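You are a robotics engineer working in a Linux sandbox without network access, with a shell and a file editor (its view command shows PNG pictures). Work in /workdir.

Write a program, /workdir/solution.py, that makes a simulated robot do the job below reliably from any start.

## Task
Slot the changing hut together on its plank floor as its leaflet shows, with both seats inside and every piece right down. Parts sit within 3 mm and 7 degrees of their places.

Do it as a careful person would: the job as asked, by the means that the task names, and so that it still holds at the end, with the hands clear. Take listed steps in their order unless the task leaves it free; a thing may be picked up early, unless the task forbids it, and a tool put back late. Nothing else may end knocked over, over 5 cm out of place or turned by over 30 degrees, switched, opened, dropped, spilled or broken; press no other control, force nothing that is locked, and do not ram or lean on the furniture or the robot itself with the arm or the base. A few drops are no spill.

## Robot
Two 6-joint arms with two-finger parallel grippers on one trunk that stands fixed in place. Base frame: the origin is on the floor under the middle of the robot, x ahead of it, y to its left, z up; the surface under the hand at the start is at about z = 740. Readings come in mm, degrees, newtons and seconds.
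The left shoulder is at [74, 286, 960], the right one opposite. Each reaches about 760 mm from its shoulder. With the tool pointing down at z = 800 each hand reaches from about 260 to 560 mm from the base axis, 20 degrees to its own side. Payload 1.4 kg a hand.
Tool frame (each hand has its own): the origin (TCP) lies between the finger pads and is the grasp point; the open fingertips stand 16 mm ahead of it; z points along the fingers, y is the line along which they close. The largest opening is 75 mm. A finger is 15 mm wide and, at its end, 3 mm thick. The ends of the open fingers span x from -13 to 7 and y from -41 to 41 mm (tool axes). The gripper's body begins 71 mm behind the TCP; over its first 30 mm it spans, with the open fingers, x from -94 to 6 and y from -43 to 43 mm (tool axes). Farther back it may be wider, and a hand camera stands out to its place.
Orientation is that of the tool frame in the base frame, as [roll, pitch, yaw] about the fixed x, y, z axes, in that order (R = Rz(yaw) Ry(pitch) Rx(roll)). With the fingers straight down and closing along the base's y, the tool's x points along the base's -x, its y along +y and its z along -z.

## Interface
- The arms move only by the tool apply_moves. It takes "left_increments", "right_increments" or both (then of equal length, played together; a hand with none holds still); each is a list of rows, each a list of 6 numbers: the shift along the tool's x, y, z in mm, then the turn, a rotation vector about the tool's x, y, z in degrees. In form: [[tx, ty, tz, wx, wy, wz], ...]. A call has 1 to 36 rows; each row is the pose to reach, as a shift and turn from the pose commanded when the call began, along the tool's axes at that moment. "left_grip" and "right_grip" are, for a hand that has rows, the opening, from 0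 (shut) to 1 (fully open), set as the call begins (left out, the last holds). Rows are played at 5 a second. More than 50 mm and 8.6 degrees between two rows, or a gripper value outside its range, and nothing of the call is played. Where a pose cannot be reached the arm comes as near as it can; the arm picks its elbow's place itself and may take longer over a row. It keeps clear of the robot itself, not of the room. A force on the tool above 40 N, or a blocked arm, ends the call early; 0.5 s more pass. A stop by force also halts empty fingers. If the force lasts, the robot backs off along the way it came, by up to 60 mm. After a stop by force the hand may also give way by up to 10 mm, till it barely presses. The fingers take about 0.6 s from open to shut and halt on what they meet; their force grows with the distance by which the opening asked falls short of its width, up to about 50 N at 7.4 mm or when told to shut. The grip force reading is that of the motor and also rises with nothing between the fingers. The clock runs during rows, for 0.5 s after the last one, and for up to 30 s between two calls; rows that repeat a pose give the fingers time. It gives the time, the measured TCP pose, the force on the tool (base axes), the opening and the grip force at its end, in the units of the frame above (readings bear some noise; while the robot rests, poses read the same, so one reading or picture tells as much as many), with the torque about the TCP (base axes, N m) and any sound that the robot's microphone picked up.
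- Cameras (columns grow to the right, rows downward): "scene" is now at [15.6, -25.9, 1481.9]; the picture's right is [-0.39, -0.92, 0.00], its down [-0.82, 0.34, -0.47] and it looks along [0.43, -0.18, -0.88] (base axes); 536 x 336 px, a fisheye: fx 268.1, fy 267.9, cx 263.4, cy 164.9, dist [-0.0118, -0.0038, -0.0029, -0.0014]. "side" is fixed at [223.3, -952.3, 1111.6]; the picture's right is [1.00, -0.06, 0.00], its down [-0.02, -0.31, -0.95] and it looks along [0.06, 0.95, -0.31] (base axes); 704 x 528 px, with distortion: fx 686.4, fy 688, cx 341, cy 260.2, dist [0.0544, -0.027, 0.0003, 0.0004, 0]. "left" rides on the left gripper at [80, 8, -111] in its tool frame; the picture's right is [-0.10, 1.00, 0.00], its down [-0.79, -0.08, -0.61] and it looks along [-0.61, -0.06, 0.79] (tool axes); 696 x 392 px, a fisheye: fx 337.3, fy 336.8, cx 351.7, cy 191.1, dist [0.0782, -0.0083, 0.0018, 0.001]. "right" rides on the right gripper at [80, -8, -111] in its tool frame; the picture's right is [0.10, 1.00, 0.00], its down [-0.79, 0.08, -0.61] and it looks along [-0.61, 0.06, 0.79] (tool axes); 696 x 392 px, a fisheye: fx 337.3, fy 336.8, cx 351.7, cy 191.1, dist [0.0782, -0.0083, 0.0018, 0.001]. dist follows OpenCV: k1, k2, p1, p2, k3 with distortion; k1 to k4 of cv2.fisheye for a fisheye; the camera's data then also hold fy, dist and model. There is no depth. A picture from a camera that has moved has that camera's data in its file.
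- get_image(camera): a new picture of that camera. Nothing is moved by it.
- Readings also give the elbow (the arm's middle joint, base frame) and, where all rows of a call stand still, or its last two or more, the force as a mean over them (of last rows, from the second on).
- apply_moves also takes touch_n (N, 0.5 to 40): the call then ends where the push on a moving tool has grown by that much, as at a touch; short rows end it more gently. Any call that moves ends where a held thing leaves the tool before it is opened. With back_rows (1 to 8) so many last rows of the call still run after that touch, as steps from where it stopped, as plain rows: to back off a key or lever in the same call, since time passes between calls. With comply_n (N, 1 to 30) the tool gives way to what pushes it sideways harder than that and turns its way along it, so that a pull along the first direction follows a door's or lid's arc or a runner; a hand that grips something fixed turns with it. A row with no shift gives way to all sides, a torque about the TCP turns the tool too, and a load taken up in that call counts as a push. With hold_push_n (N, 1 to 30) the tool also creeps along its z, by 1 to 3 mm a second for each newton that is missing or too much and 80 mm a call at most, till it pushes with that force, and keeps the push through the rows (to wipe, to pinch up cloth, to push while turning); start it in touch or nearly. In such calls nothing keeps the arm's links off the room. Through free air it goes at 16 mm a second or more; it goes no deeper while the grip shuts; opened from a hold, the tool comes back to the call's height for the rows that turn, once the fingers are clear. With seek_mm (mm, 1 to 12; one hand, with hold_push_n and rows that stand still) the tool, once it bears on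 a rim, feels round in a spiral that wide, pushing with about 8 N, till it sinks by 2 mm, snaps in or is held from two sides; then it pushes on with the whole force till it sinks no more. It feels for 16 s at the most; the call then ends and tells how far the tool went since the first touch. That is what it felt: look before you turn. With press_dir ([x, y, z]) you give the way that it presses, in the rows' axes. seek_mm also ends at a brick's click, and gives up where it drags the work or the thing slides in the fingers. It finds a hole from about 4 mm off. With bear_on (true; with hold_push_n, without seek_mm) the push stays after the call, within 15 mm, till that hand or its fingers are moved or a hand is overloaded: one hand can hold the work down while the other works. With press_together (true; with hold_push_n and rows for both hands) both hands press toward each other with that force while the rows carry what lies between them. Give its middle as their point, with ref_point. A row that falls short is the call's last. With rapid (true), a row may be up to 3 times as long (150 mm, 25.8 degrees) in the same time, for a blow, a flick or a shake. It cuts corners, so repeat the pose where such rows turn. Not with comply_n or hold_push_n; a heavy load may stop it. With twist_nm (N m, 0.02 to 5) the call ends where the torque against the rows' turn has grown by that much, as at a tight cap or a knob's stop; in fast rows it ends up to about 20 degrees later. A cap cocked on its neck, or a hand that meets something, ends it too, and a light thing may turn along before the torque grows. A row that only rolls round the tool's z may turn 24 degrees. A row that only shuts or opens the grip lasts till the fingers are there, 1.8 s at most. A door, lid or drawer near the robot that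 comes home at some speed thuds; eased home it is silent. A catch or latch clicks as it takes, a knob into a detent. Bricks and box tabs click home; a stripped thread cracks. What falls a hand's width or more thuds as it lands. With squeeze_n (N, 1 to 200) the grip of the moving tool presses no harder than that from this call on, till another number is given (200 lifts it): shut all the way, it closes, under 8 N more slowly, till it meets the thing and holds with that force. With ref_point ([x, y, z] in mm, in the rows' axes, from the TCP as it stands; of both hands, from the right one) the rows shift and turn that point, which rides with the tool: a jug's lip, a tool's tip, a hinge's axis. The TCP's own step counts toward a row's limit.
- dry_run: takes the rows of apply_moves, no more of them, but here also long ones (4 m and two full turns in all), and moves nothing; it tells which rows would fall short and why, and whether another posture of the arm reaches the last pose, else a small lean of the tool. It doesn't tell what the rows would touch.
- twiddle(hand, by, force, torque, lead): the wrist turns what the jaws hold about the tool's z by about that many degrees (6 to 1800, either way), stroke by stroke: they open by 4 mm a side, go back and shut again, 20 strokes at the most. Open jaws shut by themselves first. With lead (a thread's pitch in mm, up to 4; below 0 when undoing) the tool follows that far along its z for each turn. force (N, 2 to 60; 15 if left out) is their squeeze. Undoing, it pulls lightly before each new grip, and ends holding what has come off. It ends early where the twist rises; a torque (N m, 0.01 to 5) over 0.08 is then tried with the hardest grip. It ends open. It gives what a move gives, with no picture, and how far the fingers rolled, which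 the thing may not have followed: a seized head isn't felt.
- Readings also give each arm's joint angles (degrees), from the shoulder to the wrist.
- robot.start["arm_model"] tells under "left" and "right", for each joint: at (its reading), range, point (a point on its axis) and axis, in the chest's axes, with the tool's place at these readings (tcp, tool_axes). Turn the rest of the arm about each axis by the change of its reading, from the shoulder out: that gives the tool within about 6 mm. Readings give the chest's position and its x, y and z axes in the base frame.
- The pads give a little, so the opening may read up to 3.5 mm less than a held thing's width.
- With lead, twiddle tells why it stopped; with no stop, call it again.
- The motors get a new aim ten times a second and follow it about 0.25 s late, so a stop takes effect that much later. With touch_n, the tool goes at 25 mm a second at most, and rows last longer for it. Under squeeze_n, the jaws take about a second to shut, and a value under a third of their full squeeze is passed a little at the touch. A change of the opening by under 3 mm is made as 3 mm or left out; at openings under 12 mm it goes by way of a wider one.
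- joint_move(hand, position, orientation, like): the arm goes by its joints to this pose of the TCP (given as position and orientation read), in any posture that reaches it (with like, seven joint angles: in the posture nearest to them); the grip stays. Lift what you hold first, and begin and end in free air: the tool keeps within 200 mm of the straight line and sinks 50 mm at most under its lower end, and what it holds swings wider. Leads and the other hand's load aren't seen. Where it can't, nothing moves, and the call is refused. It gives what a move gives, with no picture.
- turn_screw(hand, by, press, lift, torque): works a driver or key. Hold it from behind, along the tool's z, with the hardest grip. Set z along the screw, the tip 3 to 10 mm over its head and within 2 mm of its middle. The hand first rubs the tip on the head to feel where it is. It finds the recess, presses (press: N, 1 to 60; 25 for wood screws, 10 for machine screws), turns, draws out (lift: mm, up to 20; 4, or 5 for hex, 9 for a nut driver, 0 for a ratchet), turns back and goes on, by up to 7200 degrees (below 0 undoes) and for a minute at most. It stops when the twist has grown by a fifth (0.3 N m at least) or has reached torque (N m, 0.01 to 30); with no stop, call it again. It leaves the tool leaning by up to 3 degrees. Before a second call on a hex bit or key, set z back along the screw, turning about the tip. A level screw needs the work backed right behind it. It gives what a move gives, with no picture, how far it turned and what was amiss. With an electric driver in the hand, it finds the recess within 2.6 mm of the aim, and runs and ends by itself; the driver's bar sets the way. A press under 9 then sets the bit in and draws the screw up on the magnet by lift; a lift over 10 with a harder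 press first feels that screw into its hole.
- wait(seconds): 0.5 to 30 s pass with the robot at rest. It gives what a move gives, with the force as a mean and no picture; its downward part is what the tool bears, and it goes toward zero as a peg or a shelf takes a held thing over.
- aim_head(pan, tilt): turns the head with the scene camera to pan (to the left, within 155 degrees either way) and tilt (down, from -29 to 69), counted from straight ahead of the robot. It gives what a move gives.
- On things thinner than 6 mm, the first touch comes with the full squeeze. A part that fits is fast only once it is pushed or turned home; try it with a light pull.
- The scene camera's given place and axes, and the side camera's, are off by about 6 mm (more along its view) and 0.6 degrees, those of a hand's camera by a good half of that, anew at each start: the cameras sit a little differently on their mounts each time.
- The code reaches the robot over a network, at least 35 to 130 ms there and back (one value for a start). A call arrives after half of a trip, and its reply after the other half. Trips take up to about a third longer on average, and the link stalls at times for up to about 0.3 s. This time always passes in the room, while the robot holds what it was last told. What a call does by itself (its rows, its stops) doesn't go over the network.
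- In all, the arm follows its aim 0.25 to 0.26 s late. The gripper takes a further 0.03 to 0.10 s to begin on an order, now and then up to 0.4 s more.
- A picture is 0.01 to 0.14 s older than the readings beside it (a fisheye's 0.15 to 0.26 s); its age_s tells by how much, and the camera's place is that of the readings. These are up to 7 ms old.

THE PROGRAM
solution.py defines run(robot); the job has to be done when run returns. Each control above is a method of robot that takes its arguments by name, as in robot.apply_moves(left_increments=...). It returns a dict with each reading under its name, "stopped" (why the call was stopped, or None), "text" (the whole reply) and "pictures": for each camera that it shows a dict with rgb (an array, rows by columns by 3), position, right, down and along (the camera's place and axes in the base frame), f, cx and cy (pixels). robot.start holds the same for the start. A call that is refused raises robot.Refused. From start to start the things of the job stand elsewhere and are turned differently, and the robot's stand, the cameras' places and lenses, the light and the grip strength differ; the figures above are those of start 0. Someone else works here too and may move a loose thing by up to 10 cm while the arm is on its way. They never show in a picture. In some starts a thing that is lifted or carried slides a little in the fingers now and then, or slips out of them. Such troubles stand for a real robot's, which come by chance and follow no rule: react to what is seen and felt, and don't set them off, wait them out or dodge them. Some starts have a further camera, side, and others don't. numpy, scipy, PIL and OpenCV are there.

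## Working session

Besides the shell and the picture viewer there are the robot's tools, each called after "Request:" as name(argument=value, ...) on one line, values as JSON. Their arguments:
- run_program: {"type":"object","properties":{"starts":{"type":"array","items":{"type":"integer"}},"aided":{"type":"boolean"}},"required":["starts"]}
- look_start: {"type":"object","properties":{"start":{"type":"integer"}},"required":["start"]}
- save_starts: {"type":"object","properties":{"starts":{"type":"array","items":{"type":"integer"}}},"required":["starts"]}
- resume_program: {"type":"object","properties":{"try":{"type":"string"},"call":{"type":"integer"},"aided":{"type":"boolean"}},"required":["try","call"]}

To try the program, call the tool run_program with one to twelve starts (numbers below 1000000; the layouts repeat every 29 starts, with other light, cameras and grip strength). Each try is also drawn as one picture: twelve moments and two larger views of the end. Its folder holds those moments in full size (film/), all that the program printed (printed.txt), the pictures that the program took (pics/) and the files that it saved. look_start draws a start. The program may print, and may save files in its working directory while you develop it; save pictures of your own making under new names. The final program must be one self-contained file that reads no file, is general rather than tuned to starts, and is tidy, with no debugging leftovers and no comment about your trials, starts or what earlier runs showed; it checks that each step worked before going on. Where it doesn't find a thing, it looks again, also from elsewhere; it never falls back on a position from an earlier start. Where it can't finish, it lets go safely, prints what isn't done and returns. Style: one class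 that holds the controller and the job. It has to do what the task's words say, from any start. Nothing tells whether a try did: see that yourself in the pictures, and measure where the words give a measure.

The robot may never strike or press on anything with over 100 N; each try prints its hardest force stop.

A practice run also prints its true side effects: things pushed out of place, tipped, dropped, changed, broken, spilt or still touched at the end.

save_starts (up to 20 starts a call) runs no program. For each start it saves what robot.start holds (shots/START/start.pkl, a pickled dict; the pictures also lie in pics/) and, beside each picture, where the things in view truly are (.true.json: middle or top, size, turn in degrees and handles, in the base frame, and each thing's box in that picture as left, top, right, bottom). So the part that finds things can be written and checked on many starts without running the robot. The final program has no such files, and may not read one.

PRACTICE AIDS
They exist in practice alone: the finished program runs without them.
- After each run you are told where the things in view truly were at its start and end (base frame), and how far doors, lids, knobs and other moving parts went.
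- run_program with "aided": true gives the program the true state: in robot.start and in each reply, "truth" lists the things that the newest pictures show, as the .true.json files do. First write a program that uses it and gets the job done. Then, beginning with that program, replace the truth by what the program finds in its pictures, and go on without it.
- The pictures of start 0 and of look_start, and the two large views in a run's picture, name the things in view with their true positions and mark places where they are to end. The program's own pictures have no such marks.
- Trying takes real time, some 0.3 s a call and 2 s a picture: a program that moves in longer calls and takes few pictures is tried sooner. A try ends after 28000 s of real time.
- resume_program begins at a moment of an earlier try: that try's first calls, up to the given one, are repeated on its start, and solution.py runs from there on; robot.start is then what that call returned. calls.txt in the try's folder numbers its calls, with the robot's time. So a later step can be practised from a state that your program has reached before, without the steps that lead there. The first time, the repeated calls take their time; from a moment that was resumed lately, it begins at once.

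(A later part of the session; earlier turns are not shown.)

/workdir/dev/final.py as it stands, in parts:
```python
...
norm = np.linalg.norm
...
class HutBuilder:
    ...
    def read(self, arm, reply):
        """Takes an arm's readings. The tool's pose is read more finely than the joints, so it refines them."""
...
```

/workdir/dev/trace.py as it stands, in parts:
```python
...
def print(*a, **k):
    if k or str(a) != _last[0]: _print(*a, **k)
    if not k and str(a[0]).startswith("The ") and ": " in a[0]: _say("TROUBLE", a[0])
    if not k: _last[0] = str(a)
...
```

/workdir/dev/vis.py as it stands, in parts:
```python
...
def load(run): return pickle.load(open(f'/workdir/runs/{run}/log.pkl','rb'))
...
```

View /tmp/v.png

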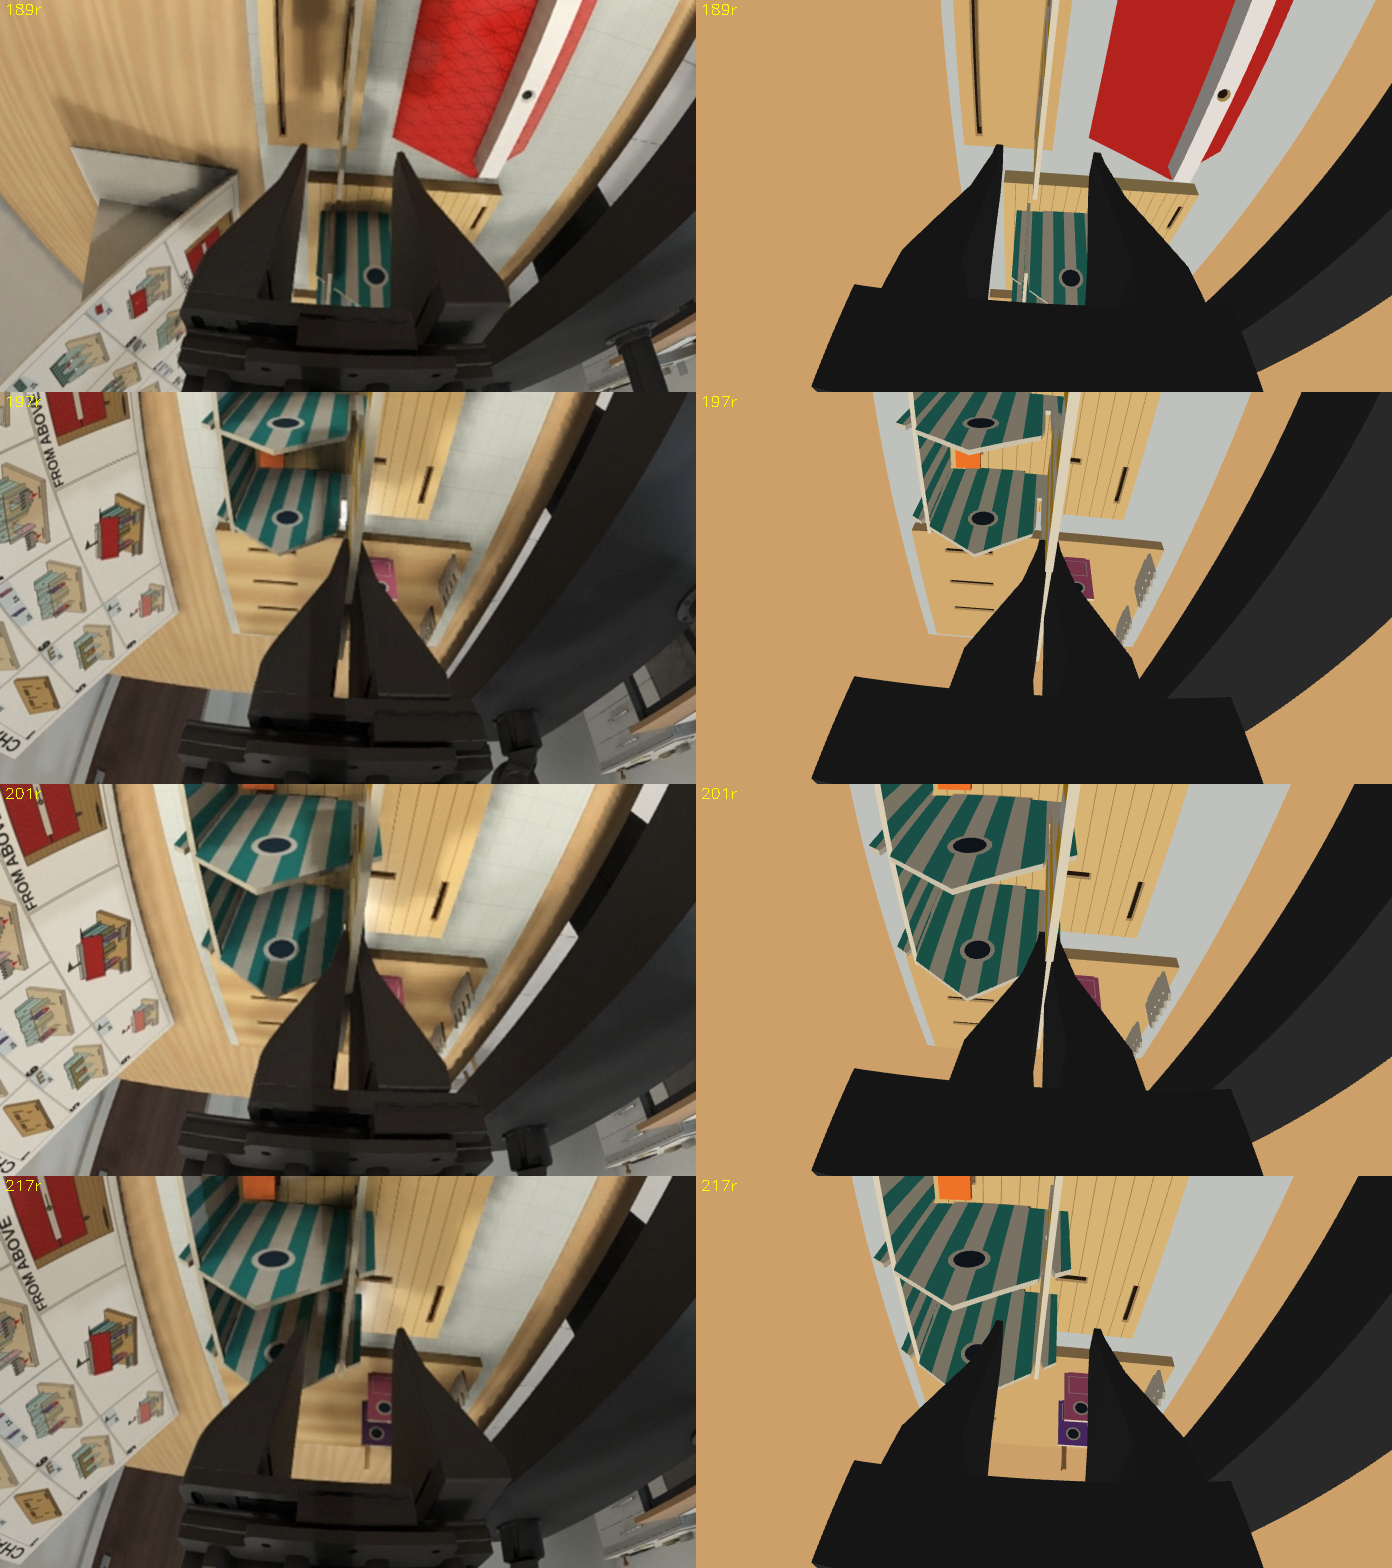

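```bash
cd /workdir; python dev/vis.py 027_start75 227l 235l 239l 298r -d
```

```text
(no output)
```

View /tmp/v.png

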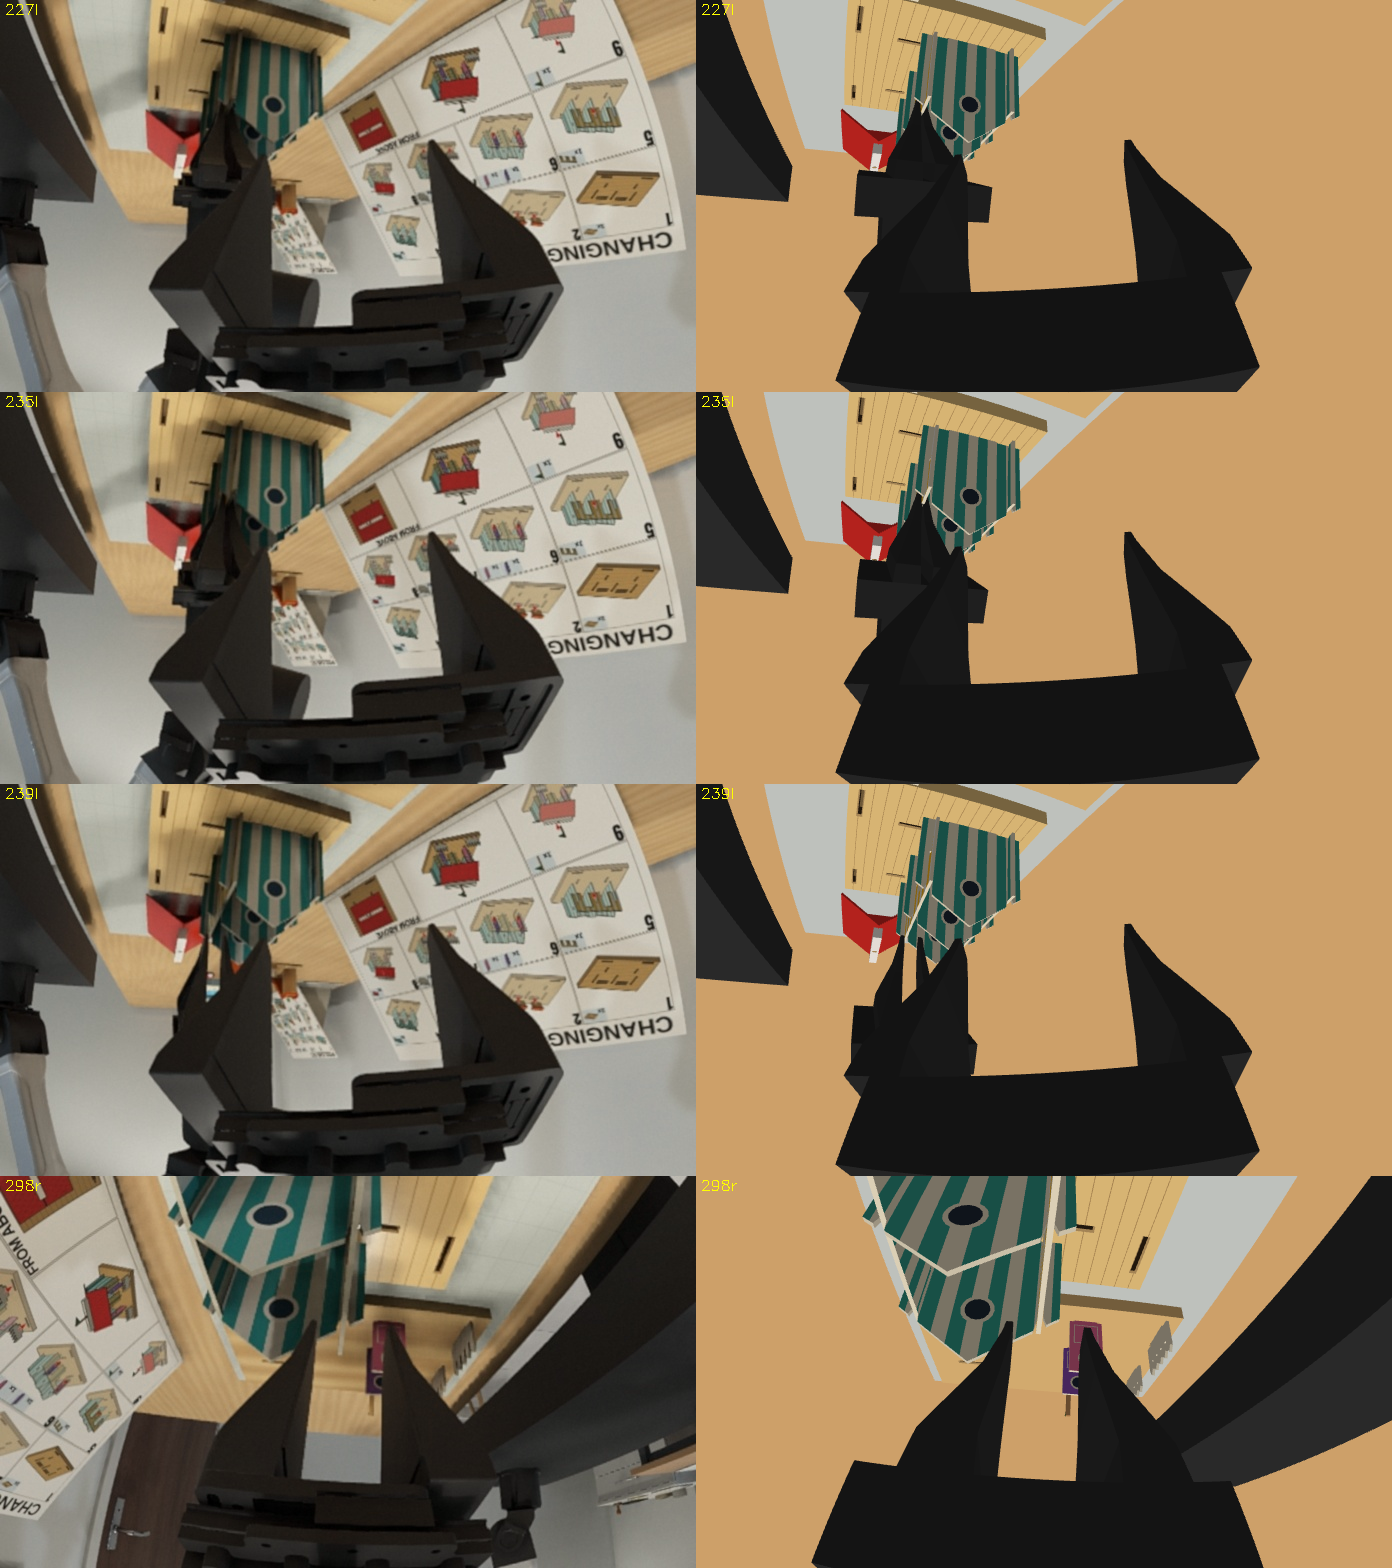

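```bash
cd /workdir; for d in runs/022_* runs/027_*; do awk -v d=$d '/PLAN/{p=$0; sub(/.*PLAN c[0-9]+ /,"",p); sub(/ cost.*/,"",p)} /vantage None/{print d, p}' $d/trace.txt; done; echo; grep -n "PLAN\|TROUBLE\|!!\|DONE\|FAILED\|PULL\|BEARINGS" runs/027_start68/trace.txt | cut -c1-260 | sed -n 12,50p
```

```text
runs/027_start75 doorway wall right final=True
runs/027_start75 doorway wall right final=True
runs/027_start75 doorway wall right final=True

150:[  504| 856] PLAN c189 gable left final=True cost 2.0 w3 from [ 60.0 270.0  88.0] y0 p40 r0 to [29.9 69.9 90.0] y-0 p40 r-0 (1.1s)
170:[  569| 976] DONE gable 65 floor [-0.1  0.1  0.0  0.0  0.0 -0.2]
171:[  569| 994] PLAN c215 plain wall right final=True cost 0.4 w3 from [ 115.0 -255.0   53.0] y-90 p10 r0 to [ 69.9 -10.1  66.0] y-90 p10 r0 (18.0s)
176:[  599|1017] TROUBLE The plain wall: the work board or the plank floor has moved.
177:[  599|1017] BEARINGS
188:[  635|1078] PLAN c232 plain wall right final=True cost 1.9 w3 from [ 114.5 -255.2   60.4] y-90 p5 r1 to [ 69.7 -10.1  73.0] y-90 p5 r0 (21.7s)
191:[  665|1098] TROUBLE The plain wall: the right arm did not get where it was sent.
192:[  665|1122] PLAN c236 plain wall right final=True cost 1.6 w3 from [ 114.5 -255.2   60.4] y-90 p10 r1 to [ 69.7 -10.1  73.0] y-90 p10 r0 (23.9s)
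203:[  709|1171]   !! 248 stopped in row 9 (right hand): the force on the tool passed its limit at 40 N (the readings are from after the stop); the commanded pose is now the measured one []
204:[  710|1175]   !! 249 stopped (right hand): the force on the tool passed its limit at 40 N (the readings are from after the stop); the commanded pose is now the measured one []
205:[  711|1176] TROUBLE The plain wall: the right arm stopped short (stopped in row 9 (right hand): the force on the tool passed its limit at 40 N (the readings are from after the stop); the commanded pose is now the measured one).
208:[  718|1191] TROUBLE The plain wall: the right arm did not get where it was sent.
213:[  729|1227] PLAN c261 plain wall right final=True cost 1.9 w3 from [ 157.0 -289.6  142.0] y85 p11 r-15 to [ 69.5 -40.1  66.0] y90 p15 r-0 (19.1s)
216:[  756|1243]   !! 263 stopped in row 32 (right hand): the force on the tool passed its limit at 40 N (the readings are from after the stop); the commanded pose is now the measured one []
217:[  757|1244] TROUBLE The plain wall: the right arm stopped short (stopped in row 32 (right hand): the force on the tool passed its limit at 40 N (the readings are from after the stop); the commanded pose is now the measured one).
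218:[  757|1283] PLAN c265 plain wall right final=True cost 1.9 w3 from [ 158.6 -279.7  141.5] y86 p16 r-15 to [ 69.6 -30.1  66.0] y90 p20 r-0 (39.5s)
221:[  792|1303]   !! 268 stopped (right hand): the force on the tool passed its limit at 40 N (the readings are from after the stop); the commanded pose is now the measured one []
222:[  792|1303] TROUBLE The plain wall: the right arm did not get where it was sent.
223:[  792|1351] PLAN c269 plain wall right final=True cost 1.5 w3 from [ 158.6 -279.7  141.5] y85 p11 r-15 to [ 69.6 -30.1  66.0] y90 p15 r-0 (48.0s)
229:[  832|1383]   !! 275 stopped in row 3 (right hand): the force on the tool passed its limit at 40 N (the readings are from after the stop); the commanded pose is now the measured one []
232:[  839|1388] TROUBLE The plain wall: the right arm stopped short (stopped in row 3 (right hand): the force on the tool passed its limit at 40 N (the readings are from after the stop); the commanded pose is now the measured one).
238:[  852|1402] TROUBLE The plain wall: the plain wall is not to be seen.
244:[  864|1415] TROUBLE The plain wall: the plain wall is not to be seen.
250:[  877|1430] TROUBLE The plain wall: the plain wall is not to be seen.
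256:[  889|1444] TROUBLE The plain wall: the plain wall is not to be seen.
257:[  889|1444] FAILED plain wall
263:[  902|1457] TROUBLE The doorway wall: the plain wall is not to be seen.
269:[  914|1472] TROUBLE The doorway wall: the plain wall is not to be seen.
275:[  927|1489] TROUBLE The doorway wall: the plain wall is not to be seen.
281:[  940|1504] TROUBLE The doorway wall: the plain wall is not to be seen.
282:[  940|1504] FAILED doorway wall
288:[  952|1527] TROUBLE The purple door: the plain wall is not to be seen.
294:[  964|1545] TROUBLE The purple door: the plain wall is not to be seen.
300:[  977|1558] TROUBLE The purple door: the plain wall is not to be seen.
306:[  989|1574] TROUBLE The purple door: the plain wall is not to be seen.
307:[  989|1574] FAILED purple door
313:[ 1002|1590] TROUBLE The pink door: the plain wall is not to be seen.
319:[ 1015|1604] TROUBLE The pink door: the plain wall is not to be seen.
325:[ 1028|1622] TROUBLE The pink door: the plain wall is not to be seen.
```

```bash
cd /workdir; grep "!!" runs/027_start{50,51,53,56,57,71,75}/trace.txt | cut -c1-330
```

```text
runs/027_start51/trace.txt:[  500| 858]   !! 186 None ['right hand out of reach, approached as far as the arm can: row 5 (row 5: the arm would meet the other arm; short by 6.0 mm and 0.0 degrees)']
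runs/027_start53/trace.txt:[   89| 151]   !! 30 None ['left hand out of reach, approached as far as the arm can: row 18 (row 18: the arm would meet the other arm; short by 11.0 mm and 1.0 degrees)']
runs/027_start53/trace.txt:[  987|2080]   !! 383 None ['left hand out of reach, approached as far as the arm can: row 19 (row 19: the arm would meet the other arm; short by 15.0 mm and 1.0 degrees)']
runs/027_start56/trace.txt:[  249| 442]   !! 96 None ['left hand out of reach, approached as far as the arm can: row 18 (row 18: the arm would meet the other arm; short by 8.0 mm and 1.0 degrees)']
runs/027_start71/trace.txt:[ 1020|2128]   !! 372 None ['right hand out of reach, approached as far as the arm can: row 18 (row 18: the arm would meet the other arm; short by 15.0 mm and 1.0 degrees)']
```

```bash
cd /workdir; f() { grep -v opening | sed -E 's/^\[ *([0-9]+)\|[ 0-9]*\]/\1/; s/  +/ /g; s/\[ /[/g; s/-0\.0/0/g' | cut -c1-230; }; sed -n 171,206p runs/027_start68/trace.txt | f; echo; for s in 51:186 53:30 53:383 56:96 71:372; do grep -B3 -A2 "!! ${s#*:} " runs/027_start${s%:*}/trace.txt | f | cut -c1-150; echo; done
```

```text
569 PLAN c215 plain wall right final=True cost 0.4 w3 from [115.0 -255.0 53.0] y-90 p10 r0 to [69.9 -10.1 66.0] y-90 p10 r0 (18.0s)
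588 route left -> [-191.8 571.9 274.1] y38 p23 r0 top 274 (0.1s)
594 route right -> [115.0 -244.6 112.1] y-90 p10 r0 top 274 (0.2s)
599 look#191 c219 r? 0.05/186,0.00/0 [0.0 0 0.0 0.0 0.0 0.0] | 0.00/104 moved [0.0 0.0 0.0 0.0 0.0 0.0] togoal [-244.8 -45.8 -13.0 0.0 0.0 0.2]
599 TROUBLE The plain wall: the work board or the plank floor has moved.
599 BEARINGS
599 route right -> [-184.2 -308.1 270.4] y-37 p21 r3 top 274 (0.2s)
607 floor [459.4 -129.3 762.0 0.0 0.2 0.0]
607 route left -> [-128.5 145.5 148.4] y-20 p10 r-0 top 272 (0.1s)
620 look#197 c226 l 0.86/432,1.00/491 [-0.1 -0.4 -0.3 0.1 0.1 0.1]
620 route left -> [-190.5 572.2 273.7] y37 p23 r0 top 274 (0.1s)
626 route right -> [-123.3 -145.1 144.9] y20 p10 r-0 top 273 (0.0s)
630 look#200 c229 r 0.90/486,0.99/494 [0.2 0.4 -0.2 0 0.0 0.1]
630 FIND plain wall
632 route right -> [26.1 -237.6 157.5] y-0 p20 r0 top 158 (0.1s)
635 look#203 c232 r 1.00/245,0.96/216 [0.0 0.4 0.3 0 0.0 -0.1] | 0.95/272 moved [-0.1 -0.9 0.5 -1.1 -0.1 0.0] togoal [-244.8 -47.2 -12.5 -1.1 -0.1 0.3]
635 PLAN c232 plain wall right final=True cost 1.9 w3 from [114.5 -255.2 60.4] y-90 p5 r1 to [69.7 -10.1 73.0] y-90 p5 r0 (21.7s)
658 route right -> [113.4 -250.1 120.2] y-90 p5 r1 top 157 (0.3s)
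665 TROUBLE The plain wall: the right arm did not get where it was sent.
665 PLAN c236 plain wall right final=True cost 1.6 w3 from [114.5 -255.2 60.4] y-90 p10 r1 to [69.7 -10.1 73.0] y-90 p10 r0 (23.9s)
686 route right -> [113.4 -244.9 119.5] y-90 p10 r1 top 138 (0.0s)
688 look#210 c239 r 0.99/172,0.00/0 [0.1 -6.2 1.0 0 0.0 0.0] | 0.93/194 moved [0 1.1 0 1.4 0.0 -0.1] togoal [-244.8 -46.1 -12.6 0.3 -0.1 0.2]
691 glide c240 e35 off [2.1 1.1 1.0] F [6.6 -1.3 1.1]
694 glide c241 e40 off [-3.4 1.3 -9.1] F [-4.2 1.5 -1.9]
696 glide c242 e30 off [13.0 -3.1 -2.1] F [-5.6 0.5 -2.4]
699 glide c243 e37 off [-3.3 1.5 -6.7] F [-2.7 1.0 -1.9]
702 shut c244 gap 2.6
704 shut c245 gap 2.0
706 glide c247 e31 off [8.4 -1.2 -27.7] F [-7.9 1.1 -6.1] togoal [-246.1 -58.2 -12.3 -1.2 0 0.8]
709 !! 248 stopped in row 9 (right hand): the force on the tool passed its limit at 40 N (the readings are from after the stop); the commanded pose is now the measured one []
710 !! 249 stopped (right hand): the force on the tool passed its limit at 40 N (the readings are from after the stop); the commanded pose is now the measured one []
711 TROUBLE The plain wall: the right arm stopped short (stopped in row 9 (right hand): the force on the tool passed its limit at 40 N (the readings are from after the stop); the commanded pose is now the measured one).
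712 shut c251 gap 2.0

493 look#158 c182 l 1.00/334,0.84/206 [-0.9 0.6 0.4 0 -0.1 -0.1] r 0.96/231,0.99/96 [-0.6 0.1 2.0 -0.4 0.0 -0.1] | 0.88/593 inhand [1.3 0 -0.6 0.1 -3.
497 glide c184 e26 off [-0.4 1.3 -2.8] F [-7.0 -3.7 -2.1] togoal [7.0 2.0 89.9 0.2 -3.9 -0.1]
499 glide c185 e27 off [-2.0 -0.4 -5.3] F [7.9 2.6 2.2] togoal [-0.8 3.4 92.8 -0.8 -0.5 -0.6]
500 !! 186 None ['right hand out of reach, approached as far as the arm can: row 5 (row 5: the arm would meet the other arm; short by 6.0 mm and 0.0 d
507 TROUBLE The plain wall: the right arm stopped short (out of reach).
508 shut c190 gap 2.1

76 glide c27 e144 off [1.4 0.9 -0.3] F [2.5 -1.0 -0.7] togoal [-332.1 188.7 21.7 0.2 0 -14.4]
76 route right -> [50.1 34.4 51.6] y90 p10 r-0 top 105 (0.1s)
82 vantage [-168.4 113.3 134.7] y20 p40 r0 (2.3s)
89 !! 30 None ['left hand out of reach, approached as far as the arm can: row 18 (row 18: the arm would meet the other arm; short by 11.0 mm and 1.0 d
96 TROUBLE The seat: the left arm stopped short (out of reach).
97 shut c34 gap 19.1

974 glide c380 e121 off [-1.7 1.2 -2.6] F [1.8 -1.2 -0.9] togoal [-249.0 71.7 -57.8 0.4 0.2 0.0]
974 route right -> [30.9 1.4 162.7] y90 p10 r-0 top 178 (0.5s)
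978 vantage [-187.6 79.4 225.6] y20 p40 r-0 (2.9s)
987 !! 383 None ['left hand out of reach, approached as far as the arm can: row 19 (row 19: the arm would meet the other arm; short by 15.0 mm and 1.0
994 TROUBLE The roof: the left arm stopped short (out of reach).
995 shut c387 gap 13.5

236 glide c93 e135 off [-0.9 -0.6 -0.3] F [0.0 0.1 -0.5] togoal [-118.7 217.5 23.9 0.7 -0.4 101.9]
236 route right -> [49.9 -33.3 50.8] y-90 p-0 r0 top 94 (0.1s)
242 vantage [-116.2 38.6 113.1] y20 p40 r-0 (2.4s)
249 !! 96 None ['left hand out of reach, approached as far as the arm can: row 18 (row 18: the arm would meet the other arm; short by 8.0 mm and 1.0 d
255 TROUBLE The seat: the left arm stopped short (out of reach).
256 shut c100 gap 19.1

1008 glide c369 e116 off [-0.1 0.0 -1.4] F [3.7 0.0 0.1] togoal [197.5 51.9 24.6 1.9 -0.1 0.0]
1008 route left -> [-83.6 72.3 51.9] y-90 p10 r0 top 89 (0.1s)
1011 vantage [-274.0 -13.2 189.0] y-20 p25 r0 (3.6s)
1020 !! 372 None ['right hand out of reach, approached as far as the arm can: row 18 (row 18: the arm would meet the other arm; short by 15.0 mm and 1
1026 TROUBLE The fence: the right arm stopped short (out of reach).
1027 shut c375 gap 2.9
```

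```bash
cd /workdir; cat > /tmp/j.py <<'E'
import sys
exec(open('dev/vis.py').read().split("if __name__")[0])
L=load(sys.argv[1]); a,b=int(sys.argv[2]),int(sys.argv[3]); arm=sys.argv[4]
for e in L['log']:
    if e['kind']=='call' and a<=e['n']<=b:
        r=e['r']; print(e['n'],e['name'],len(e['args'].get(arm+'_increments',[])),np.array(r[arm+'_joint angles']),np.array(r[arm+'_position']),np.array(r[arm+'_wrist_force']),np.array(r[arm+'_wrist_torque'])*10, np.array(r[arm+'_elbow']))
    if e['kind']=='look' and a<=e['n']<=b:
        print('   look aim',e['state']['arms'][arm=='right']['aim'])
E
python /tmp/j.py 027_start68 215 250 right; python -c "
import pickle;L=pickle.load(open('runs/027_start68/log.pkl','rb'));print(L['start']['arm_model']['right'])"
```

```text
215 apply_moves 30 [-35.0 -14.8   0.0 105.3  65.5  89.9  -0.4] [ 269.5 -446.5 1035.9] [ 1.9 -0.6  1.0] [0.0 0.6 0.2] [  21.1 -273.0 1214.9]
216 apply_moves 3 [-35.0 -14.9   0.0 105.3  65.4  89.9  -0.3] [ 269.6 -446.7 1036.1] [0.9 0.1 0.4] [0.3 0.0 0.7] [  21.1 -273.0 1214.9]
217 apply_moves 0 [-35.0 -14.9   0.0 105.3  65.4  89.9  -0.3] [ 269.6 -446.8 1036.2] [ 0.9  0.3 -0.3] [0.7 0.5 0.2] [  21.1 -273.0 1214.9]
218 apply_moves 18 [ -9.8  61.5   0.0  33.4  75.9 100.9  78.2] [ 586.0 -379.8  881.3] [-13.7   2.4  -3.7] [-0.5 -4.2  0.7] [ 308.0 -343.0 1085.9]
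   look aim [ -9.7  62.2  33.1  78.9 101.1  78.5]
220 apply_moves 18 [-34.6 -15.4   0.0 104.9  65.2  90.2   0.7] [ 271.5 -446.4 1040.5] [1.5 0.9 2.5] [ 0.0  0.0 -0.4] [  19.0 -272.0 1214.9]
221 aim_head 0 [-34.7 -15.4   0.0 104.9  65.2  90.2   0.7] [ 271.5 -446.5 1040.4] [1.6 1.1 1.8] [ 0.1  0.2 -0.6] [  19.0 -272.0 1214.9]
222 joint_move 0 [-34.7 -15.4   0.0 104.9  65.2  90.2   0.7] [ 271.5 -446.5 1040.4] [1.3 1.1 1.9] [ 0.4  0.0 -1.0] [  19.0 -272.0 1214.9]
223 joint_move 0 [-34.6 -15.4   0.0 104.9  65.2  90.3   0.8] [ 271.6 -446.3 1040.5] [-0.2  0.0  0.4] [-0.1  0.0 -0.2] [  19.0 -272.0 1214.9]
225 apply_moves 0 [-34.6 -15.4   0.0 104.9  65.2  90.3   0.8] [ 271.6 -446.3 1040.4] [ 0.5  0.0 -0.2] [ 0.1  0.0 -0.1] [  19.0 -272.0 1214.9]
   look aim [-34.6 -15.4 104.9  65.2  90.2   0.7]
227 apply_moves 0 [-34.6 -15.4   0.0 104.9  65.2  90.3   0.8] [ 271.5 -446.3 1040.4] [ 1.1  0.8 -0.9] [0.1 0.0 0.2] [  19.0 -272.0 1214.9]
228 apply_moves 15 [  7.2   1.0   0.0 119.2  46.4  89.1 -14.0] [ 339.3 -272.8  908.7] [-3.3  0.1 -0.4] [-0.2 -0.2  0.1] [  83.9 -297.0 1224.1]
   look aim [  7.3   0.9 119.4  46.2  89.0 -14.2]
230 apply_moves 3 [  7.3   1.0   0.0 119.2  46.4  89.1 -13.9] [ 339.5 -272.2  908.8] [-2.0  0.0 -0.2] [ 0.0 -0.6 -0.3] [  83.9 -297.0 1224.1]
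231 apply_moves 11 [ -9.1  23.9   0.0  88.9  43.1  88.5 -10.4] [ 488.5 -372.6  924.5] [-0.6  0.2 -0.1] [-0.8 -0.2 -0.1] [ 185.0 -319.9 1201.1]
   look aim [ -9.0  24.1  88.7  43.5  88.4 -10.2]
233 apply_moves 3 [ -9.0  23.9   0.0  88.9  43.2  88.6 -10.4] [ 488.6 -371.8  924.4] [-3.4  0.6 -0.8] [-0.4 -0.6  0.3] [ 185.0 -319.9 1201.1]
234 apply_moves 21 [-12.1  61.9   0.0  28.7  73.8  95.6  75.8] [ 606.9 -390.4  903.7] [-13.1   1.6  -2.8] [-1.9 -8.2  0.7] [ 306.8 -353.1 1084.1]
235 joint_move 0 [-12.1  64.3   0.0  28.9  74.7  95.6  75.9] [ 599.8 -388.7  880.3] [ 6.9 -1.6 -1.3] [-1.2 -7.0  0.5] [ 312.0 -353.8 1075.0]
236 joint_move 0 [-12.1  62.3   0.0  27.6  73.0  95.6  75.8] [ 613.2 -391.7  907.5] [-8.7  1.3 -2.3] [-0.4 -2.4  0.0] [ 308.0 -352.9 1083.0]
237 apply_moves 3 [-12.1  62.8   0.0  29.6  73.5  95.6  75.8] [ 604.1 -389.8  891.3] [ 8.9 -3.3  0.3] [0.1 0.0 0.0] [ 309.2 -352.9 1081.0]
238 apply_moves 6 [ -9.9  59.5   0.0  36.2  77.4 100.4  78.1] [ 572.1 -376.8  884.4] [ 7.0 -2.1  2.6] [0.3 0.5 0.7] [ 304.1 -342.0 1093.9]
   look aim [-10.0  59.5  36.5  77.0 100.8  78.3]
240 apply_moves 10 [-10.4  65.0   0.0  34.8  73.8 100.9  77.9] [ 582.3 -384.8  843.4] [ 6.6 -1.3  1.1] [ 0.4 -0.2  0.2] [ 315.1 -347.1 1071.2]
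241 apply_moves 11 [-10.8  65.9   0.0  39.6  69.8 100.9  77.5] [ 576.3 -387.8  814.9] [-4.2  1.5 -1.9] [ 0.0 -0.5 -0.4] [ 316.0 -349.1 1068.0]
242 apply_moves 8 [-10.7  67.3   0.0  29.8  73.8 100.9  77.6] [ 595.6 -390.0  847.6] [-5.6  0.5 -2.4] [-0.9 -4.8  0.0] [ 319.2 -348.8 1062.2]
243 apply_moves 11 [-10.8  66.4   0.0  36.5  72.0 100.9  77.3] [ 578.9 -388.5  823.9] [-2.7  1.0 -1.9] [-0.3 -0.3  0.0] [ 316.9 -349.0 1066.0]
244 apply_moves 3 [-10.9  66.0   0.0  35.2  72.7 100.9  77.3] [ 582.2 -389.4  833.3] [-1.4  0.7  1.1] [-0.4 -0.1 -0.1] [ 317.1 -348.8 1067.0]
245 apply_moves 3 [-10.8  65.7   0.0  35.2  73.0 100.9  77.4] [ 581.6 -389.1  836.6] [-13.3   2.2  -1.0] [ 0.2 -0.8 -0.1] [ 316.0 -349.0 1069.1]
246 apply_moves 1 [-10.8  66.0   0.0  35.1  72.8 100.9  77.4] [ 582.4 -388.8  834.1] [13.0 -1.9  1.8] [0.8 0.5 0.1] [ 317.2 -349.0 1067.2]
247 apply_moves 8 [-10.8  67.9   0.0  30.7  74.0 100.8  76.8] [ 590.0 -390.3  837.3] [-7.9  1.1 -6.1] [ -3.2 -16.5  -4.2] [ 320.1 -350.0 1059.0]
248 apply_moves 17 [-10.9  68.3   0.0  29.4  71.6 101.1  77.3] [ 604.3 -394.7  840.8] [10.3 -2.1 -0.5] [-0.1  0.7 -0.1] [ 321.1 -349.8 1057.9]
249 joint_move 0 [-10.9  69.3   0.0  29.7  72.1 101.1  77.3] [ 598.7 -393.7  830.3] [11.3 -1.2  0.6] [ 0.2  0.5 -0.1] [ 322.0 -351.2 1053.0]
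250 joint_move 0 [-10.9  69.1   0.0  29.1  71.1 101.1  77.3] [ 605.2 -395.2  835.6] [ 7.1 -2.1 -0.3] [ 0.0  0.0 -0.4] [ 321.9 -351.1 1053.9]
{'at': [8.24, 14.95, 0.0, 91.46, 73.67, 89.33, 7.83], 'range': [[-148.0, 173.0], [-88.0, 118.0], [0.0, 0.0], [2.0, 175.0], [-88.0, 88.0], [2.0, 178.0], [-118.0, 118.0]], 'point': [[60.0, -300.0, -40.9], [79.8, -297.1, 0.0], [79.8, -297.1, 0.0], [147.2, -287.4, 255.1], [396.5, -251.2, 243.4], [435.6, -245.6, 169.4], [396.4, -250.9, 134.1]], 'axis': [[0.0, 0.0, 1.0], [-0.1433, 0.9897, 0.0], [0.0, 0.0, 0.0], [-0.1433, 0.9897, 0.0], [-0.1433, 0.9897, 0.0], [-0.9897, -0.1433, 0.0012], [-0.0029, 0.0115, -0.9999]], 'slides': [False, False, False, False, False, False, False], 'tcp': [352.0, -249.7, 3.3], 'tool_axes': [[-1.0, -0.0071, 0.0028], [-0.0071, 0.9999, 0.0115], [-0.0029, 0.0115, -0.9999]]}
```

```bash
cd /workdir; python dev/vis.py 027_start68 191r 210r -d; ls runs/027_start68 runs/027_start68/film
```

```text
runs/027_start68:
calls.txt
film
film.png
log.pkl
pics
printed.txt
solution.py
trace.txt

runs/027_start68/film:
00_0s.png
01_52s.png
02_95s.png
03_139s.png
04_196s.png
05_283s.png
06_397s.png
07_554s.png
08_788s.png
09_923s.png
10_1082s.png
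11_1249s.png
```

View /tmp/v.png

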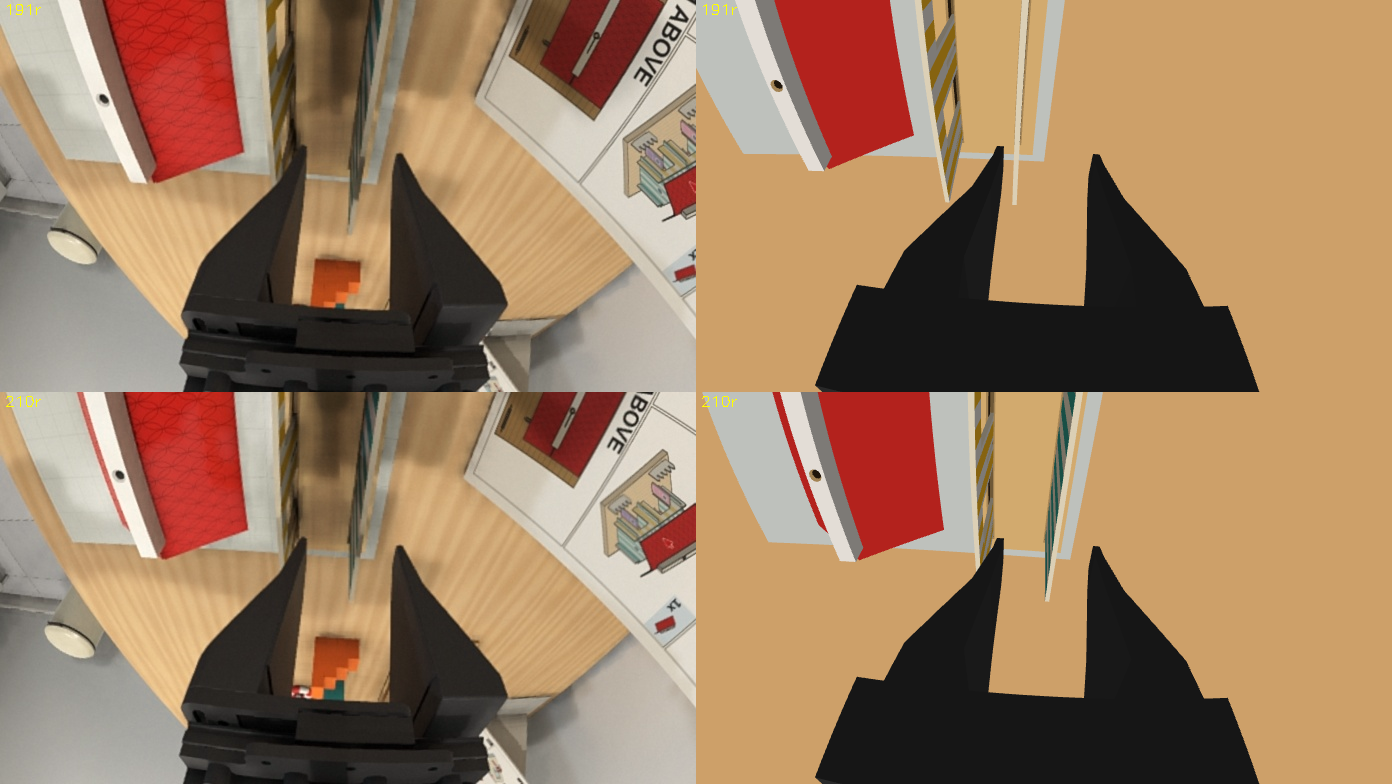

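```bash
cd /workdir; cat > dev/osc.py <<'E'
import sys,pickle,glob,numpy as np
np.set_printoptions(precision=1, suppress=True, linewidth=200, floatmode="fixed")
rows=[]
for f in sorted(glob.glob('runs/0[12][2-9]_*/log.pkl')):
    if int(f[5:8])<16: continue
    try: L=pickle.load(open(f,'rb'))
    except Exception as e: continue
    C=[e for e in L['log'] if e['kind']=='call']
    for a,b in zip(C,C[1:]):
        for arm in('left','right'):
            inc=b['args'].get(arm+'_increments')
            if b['name']!='apply_moves' : continue
            if inc is not None and (np.abs(inc).max()>.01 or b['args'].get(arm+'_grip')==0): continue
            q=np.array(b['r'][arm+'_joint angles']); d=np.linalg.norm(np.array(b['r'][arm+'_position'])-a['r'][arm+'_position'])
            if abs(q[1]+15)<2 and abs(q[0]+35)<2: continue
            rows.append((f[5:16],b['n'],arm,q,d,np.array(b['r'][arm+'_wrist_force']),inc is None))
pickle.dump(rows,open('/tmp/osc.pkl','wb'))
e=np.array([r[3][3] for r in rows]); d=np.array([r[4] for r in rows])
for lo in range(20,80,5):
    m=(e>=lo)&(e<lo+5)
    if m.any(): print(lo,m.sum(),'median %.1f'%np.median(d[m]),'>3mm:',(d[m]>3).sum(), 'max %.1f'%d[m].max())
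for r in rows:
    if r[3][3]<50 and r[4]>2.5: print(*r)
E
python dev/osc.py | cut -c1-150 | head -90
```

```text
20 26 median 0.9 >3mm: 6 max 9.3
25 101 median 0.4 >3mm: 11 max 18.7
30 19 median 0.5 >3mm: 4 max 6.6
35 34 median 0.2 >3mm: 0 max 2.3
40 97 median 0.1 >3mm: 1 max 3.1
45 91 median 0.1 >3mm: 0 max 1.7
50 132 median 0.2 >3mm: 0 max 2.1
55 179 median 0.2 >3mm: 0 max 2.2
60 327 median 0.2 >3mm: 0 max 1.9
65 375 median 0.2 >3mm: 0 max 2.7
70 412 median 0.1 >3mm: 0 max 3.0
75 239 median 0.2 >3mm: 1 max 5.9
016_start30 260 right [  -9.8   68.8    0.0   27.4   79.6   49.7 -103.4] 4.409081537009748 [-3.4  0.2 -1.8] True
016_start30 421 right [-12.0  62.0   0.0  24.6  83.7  70.8 -62.6] 8.68619594529156 [ 0.7  0.0 -1.0] False
016_start30 433 right [-12.0  60.6   0.0  27.7  82.2  70.7 -62.6] 3.6152454965051297 [-2.6  0.6 -2.2] False
016_start39 435 left [ 38.5  61.2   0.0  25.5  55.8  54.3 -42.8] 4.012480529547866 [-7.4  6.1 -2.0] True
018_start42 187 right [ 19.7  60.0   0.0  29.5  74.4  57.8 -56.9] 3.8794329482541237 [4.9 1.9 1.6] True
018_start43 273 left [23.9 73.3  0.0 26.9 70.5 80.2 30.3] 11.512601791080899 [-2.9  1.0 -2.6] True
018_start43 717 right [ 36.1  61.2   0.0  27.5  81.5  62.8 -63.5] 2.734958866235375 [9.3 6.2 0.1] True
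018_start52 244 right [  76.9   73.3    0.0   31.7   52.6  107.1 -104.8] 6.61966766537417 [ 2.4 14.5 -2.2] False
018_start52 402 right [  78.7   69.1    0.0   31.1   58.0  106.5 -102.0] 2.72396769437518 [ 1.6  8.8 -1.7] False
018_start52 404 right [ 80.9  61.3   0.0  31.1  66.1 107.7 -99.6] 4.045985664828761 [0.3 6.9 2.6] False
018_start52 500 right [70.5 55.3  0.0 21.8 77.1 88.2  2.1] 3.1448370387033004 [-2.9 -8.2 -2.5] True
018_start52 522 right [70.6 54.1  0.0 24.7 74.7 88.2  1.9] 9.29838695688664 [-2.6 -5.7 -2.4] True
018_start52 533 right [70.6 54.9  0.0 25.3 75.6 88.2  1.9] 8.611620056644437 [2.2 6.8 1.3] True
018_start52 544 right [70.4 55.2  0.0 22.0 75.7 88.3  2.0] 4.4698993277253605 [-0.8 -3.7 -1.6] True
018_start52 566 right [70.9 54.7  0.0 24.6 75.4 88.6  2.3] 4.9335585534175594 [2.0 6.4 2.7] True
018_start52 629 right [70.5 54.9  0.0 24.8 75.6 88.2  1.9] 6.396092557178973 [2.4 7.2 1.5] True
018_start52 673 right [70.6 54.5  0.0 25.9 74.8 88.3  2.0] 5.19615242270666 [2.0 5.1 1.8] True
018_start55 38 right [ 40.0  66.0   0.0  33.7  78.0  88.1 -49.8] 3.016620625799705 [7.0 5.3 1.1] True
018_start55 39 right [ 40.0  65.7   0.0  32.9  78.4  88.1 -49.8] 6.441273166075169 [-6.1 -5.4 -2.1] False
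018_start69 39 left [22.9 63.1  0.0 43.1 86.1 83.2 22.0] 3.075711299845892 [-2.6  2.4 -1.5] True
022_start42 214 right [ 19.1  60.8   0.0  24.1  75.3  53.3 -56.2] 2.694438717061496 [0.9 0.1 1.9] True
027_start68 237 right [-12.1  62.8   0.0  29.6  73.5  95.6  75.8] 18.677794302326006 [ 8.9 -3.3  0.3] False
027_start68 259 right [ -9.5  58.6   0.0  27.7  72.6 104.1  87.5] 2.533771891863911 [-14.4   2.6  -6.0] False
027_start68 260 right [ -9.5  59.8   0.0  28.2  72.8 104.1  87.5] 15.285941253321624 [ 4.8 -0.7 -1.0] False
027_start68 266 right [-12.0  58.6   0.0  27.7  73.2  82.4 -68.7] 18.29617446353203 [-6.1  1.7 -1.2] False
027_start68 270 right [-13.6  55.4   0.0  27.0  72.5  73.9 -96.4] 11.48738438461959 [-2.2  0.4 -1.6] False
```

```bash
cd /workdir; cat dev/tab.py; cat dev/build.sh; cat dev/mockall.sh; wc -l dev/mock.py; grep -h "PULL" -A14 runs/027_start71/trace.txt | grep -v opening | sed -E 's/^\[ *([0-9]+)\|[ 0-9]*\]/\1/; s/  +/ /g; s/\[ /[/g' | cut -c1-140; grep -h "^.\{13\}floor" runs/027_start71/trace.txt
```

```text
# tab.py PATTERN [N...]: plans the pieces whose names match, with true places
import re
exec(open('/workdir/dev/seats.py').read().split("def chain")[0])
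pat,args=args[0],args[1:]
def chain(w,p,routes=True):
    s=''
    for k in range(4):
        t=time.time()
        try: m=w.plan(p)
        except (Trouble,W['Trouble']) as e: return s+f' NONE({time.time()-t:.0f}s)'
        t=time.time()-t
        final=any(m.goal is g for g in p.goals); a=m.arm
        pl=w.placing(a,p,m.grip,m.goal)
        a.gap=w.opening(a,p,m.grip,m.postures[0]); r1=not routes or w.route(a,m.postures[2]); gap=a.gap
        own=min(w.own_room(w.posture(a,q),gap) for q in m.postures+pl.postures)
        a.aim=a.angles=m.postures[1]; a.part=p; a.hold=inv(m.grip.pose); a.gap=m.grip.width
        r2=not routes or w.route(a,pl.postures[1]); a.part=None; a.aim=a.angles=PARKED
        f=lambda T:''.join(_ang(T).split(']')[1].split()[:3]).replace('r-0','').replace('r0','')
        s+=f" |{a.name[0]}{'W' if m.grip.width>40 else ''} c{m.cost:.0f} {f(p.pose@m.approach)} e{m.postures[0][2]:.0f}>{'' if final else '['+str(round(np.degrees(np.arccos(m.goal[2,2]))))+']'}{f(m.goal@m.grip.pose)} e{pl.postures[0][2]:.0f}{f' o{own:.0f}' if own<10 else ''}{f' L{p.leeway}' if p.leeway else ''}{'' if r1 else ' NOWAY1'}{'' if r2 else ' NOWAY2'}{f' {t:.0f}s' if t>8 else ''}"
        if final: p.pose=m.goal; p.loose=False; return s
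        lie=max(p.lies or [SAME],key=lambda l:l[2,:3]@m.goal[2,:3]); p.pose=flat(*m.goal[:2,3],w.ground(*m.goal[:2,3]),np.degrees(np.arctan2(m.goal[1,0],m.goal[0,0])))@lie if p.lies else m.goal
    return s+' LOOP'
for n in map(int,args or range(29)):
    w=world(n); out=f"{n} {inv(w.base)[:2,3].round().astype(int)}"
    for p in w.steps:
        if re.search(pat,p.name): out+=f"  {p.name[:3].upper()}"+chain(w,p)
        else: p.pose=p.goals[0]; p.loose=False
    print(out,flush=True)
#!/bin/sh
# build.sh [dev]: concatenates the sources
cd /workdir
cat dev/src/*.py > dev/final.py
if [ "$1" = dev ]; then cat dev/final.py dev/trace.py $2 > solution.py; elif [ "$1" = final ]; then cp dev/final.py solution.py; fi
#!/bin/sh
# mockall.sh N...: mock runs, two at a time
cd /workdir
echo "$@" | tr ' ' '\n' | xargs -P2 -I{} sh -c 'timeout 900 python3 dev/mock.py {} > /tmp/mock_{}.out 2>&1'
for n in "$@"; do echo "$n: $(grep -v 'free release' /tmp/mock_$n.out | tail -4 | tr '\n' ' ' | cut -c1-330) hits $(grep -c HIT /tmp/mock/$n/trace.txt)"; done
113 dev/mock.py
38 PULL [68.0 -245.0 37.0] y90 p10 r0
50 route right -> [68.0 -255.4 96.1] y90 p10 r-2 top 146 (0.1s)
55 look#15 c19 r 1.00/134,1.00/216 [4.3 3.0 5.0 -0.6 -0.4 0.1] | 0.76/144 moved [-0.0 -0.3 0.1 -0.1 0.1 -0.1] togoal [-0.0 -0.3 0.1 -0.1 0.1
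58 glide c20 e30 off [-1.4 -0.3 -4.9] F [6.7 0.4 0.4]
61 glide c21 e33 off [-1.1 0.1 0.6] F [7.6 -0.3 0.8]
64 shut c22 gap 2.9
65 shut c23 gap 2.9
67 glide c24 e57 off [24.8 -0.0 0.5] F [10.4 -0.4 -0.4] togoal [0.2 2.5 0.8 -5.1 -0.2 -0.0]
69 glide c25 e72 off [28.5 -2.1 0.9] F [5.2 0.0 0.1] togoal [-2.0 28.2 1.3 -5.8 -0.0 -0.9]
71 glide c26 e80 off [25.0 -6.1 1.5] F [7.6 -1.7 0.3] togoal [-6.7 50.6 1.8 -5.3 0.7 -1.6]
76 glide c29 e76 off [0.2 0.5 -3.4] F [2.7 -0.2 0.0]
76 BEARINGS
76 route right -> [-190.3 -410.8 279.5] y-29 p26 r-3 top 279 (0.1s)
[   10|  40] floor [509.8 -29.1 770.1   0.2  -0.3   0.2]
[   85| 166] floor [478.6 -31.8 769.5   0.3  -0.3  -4.3]
```

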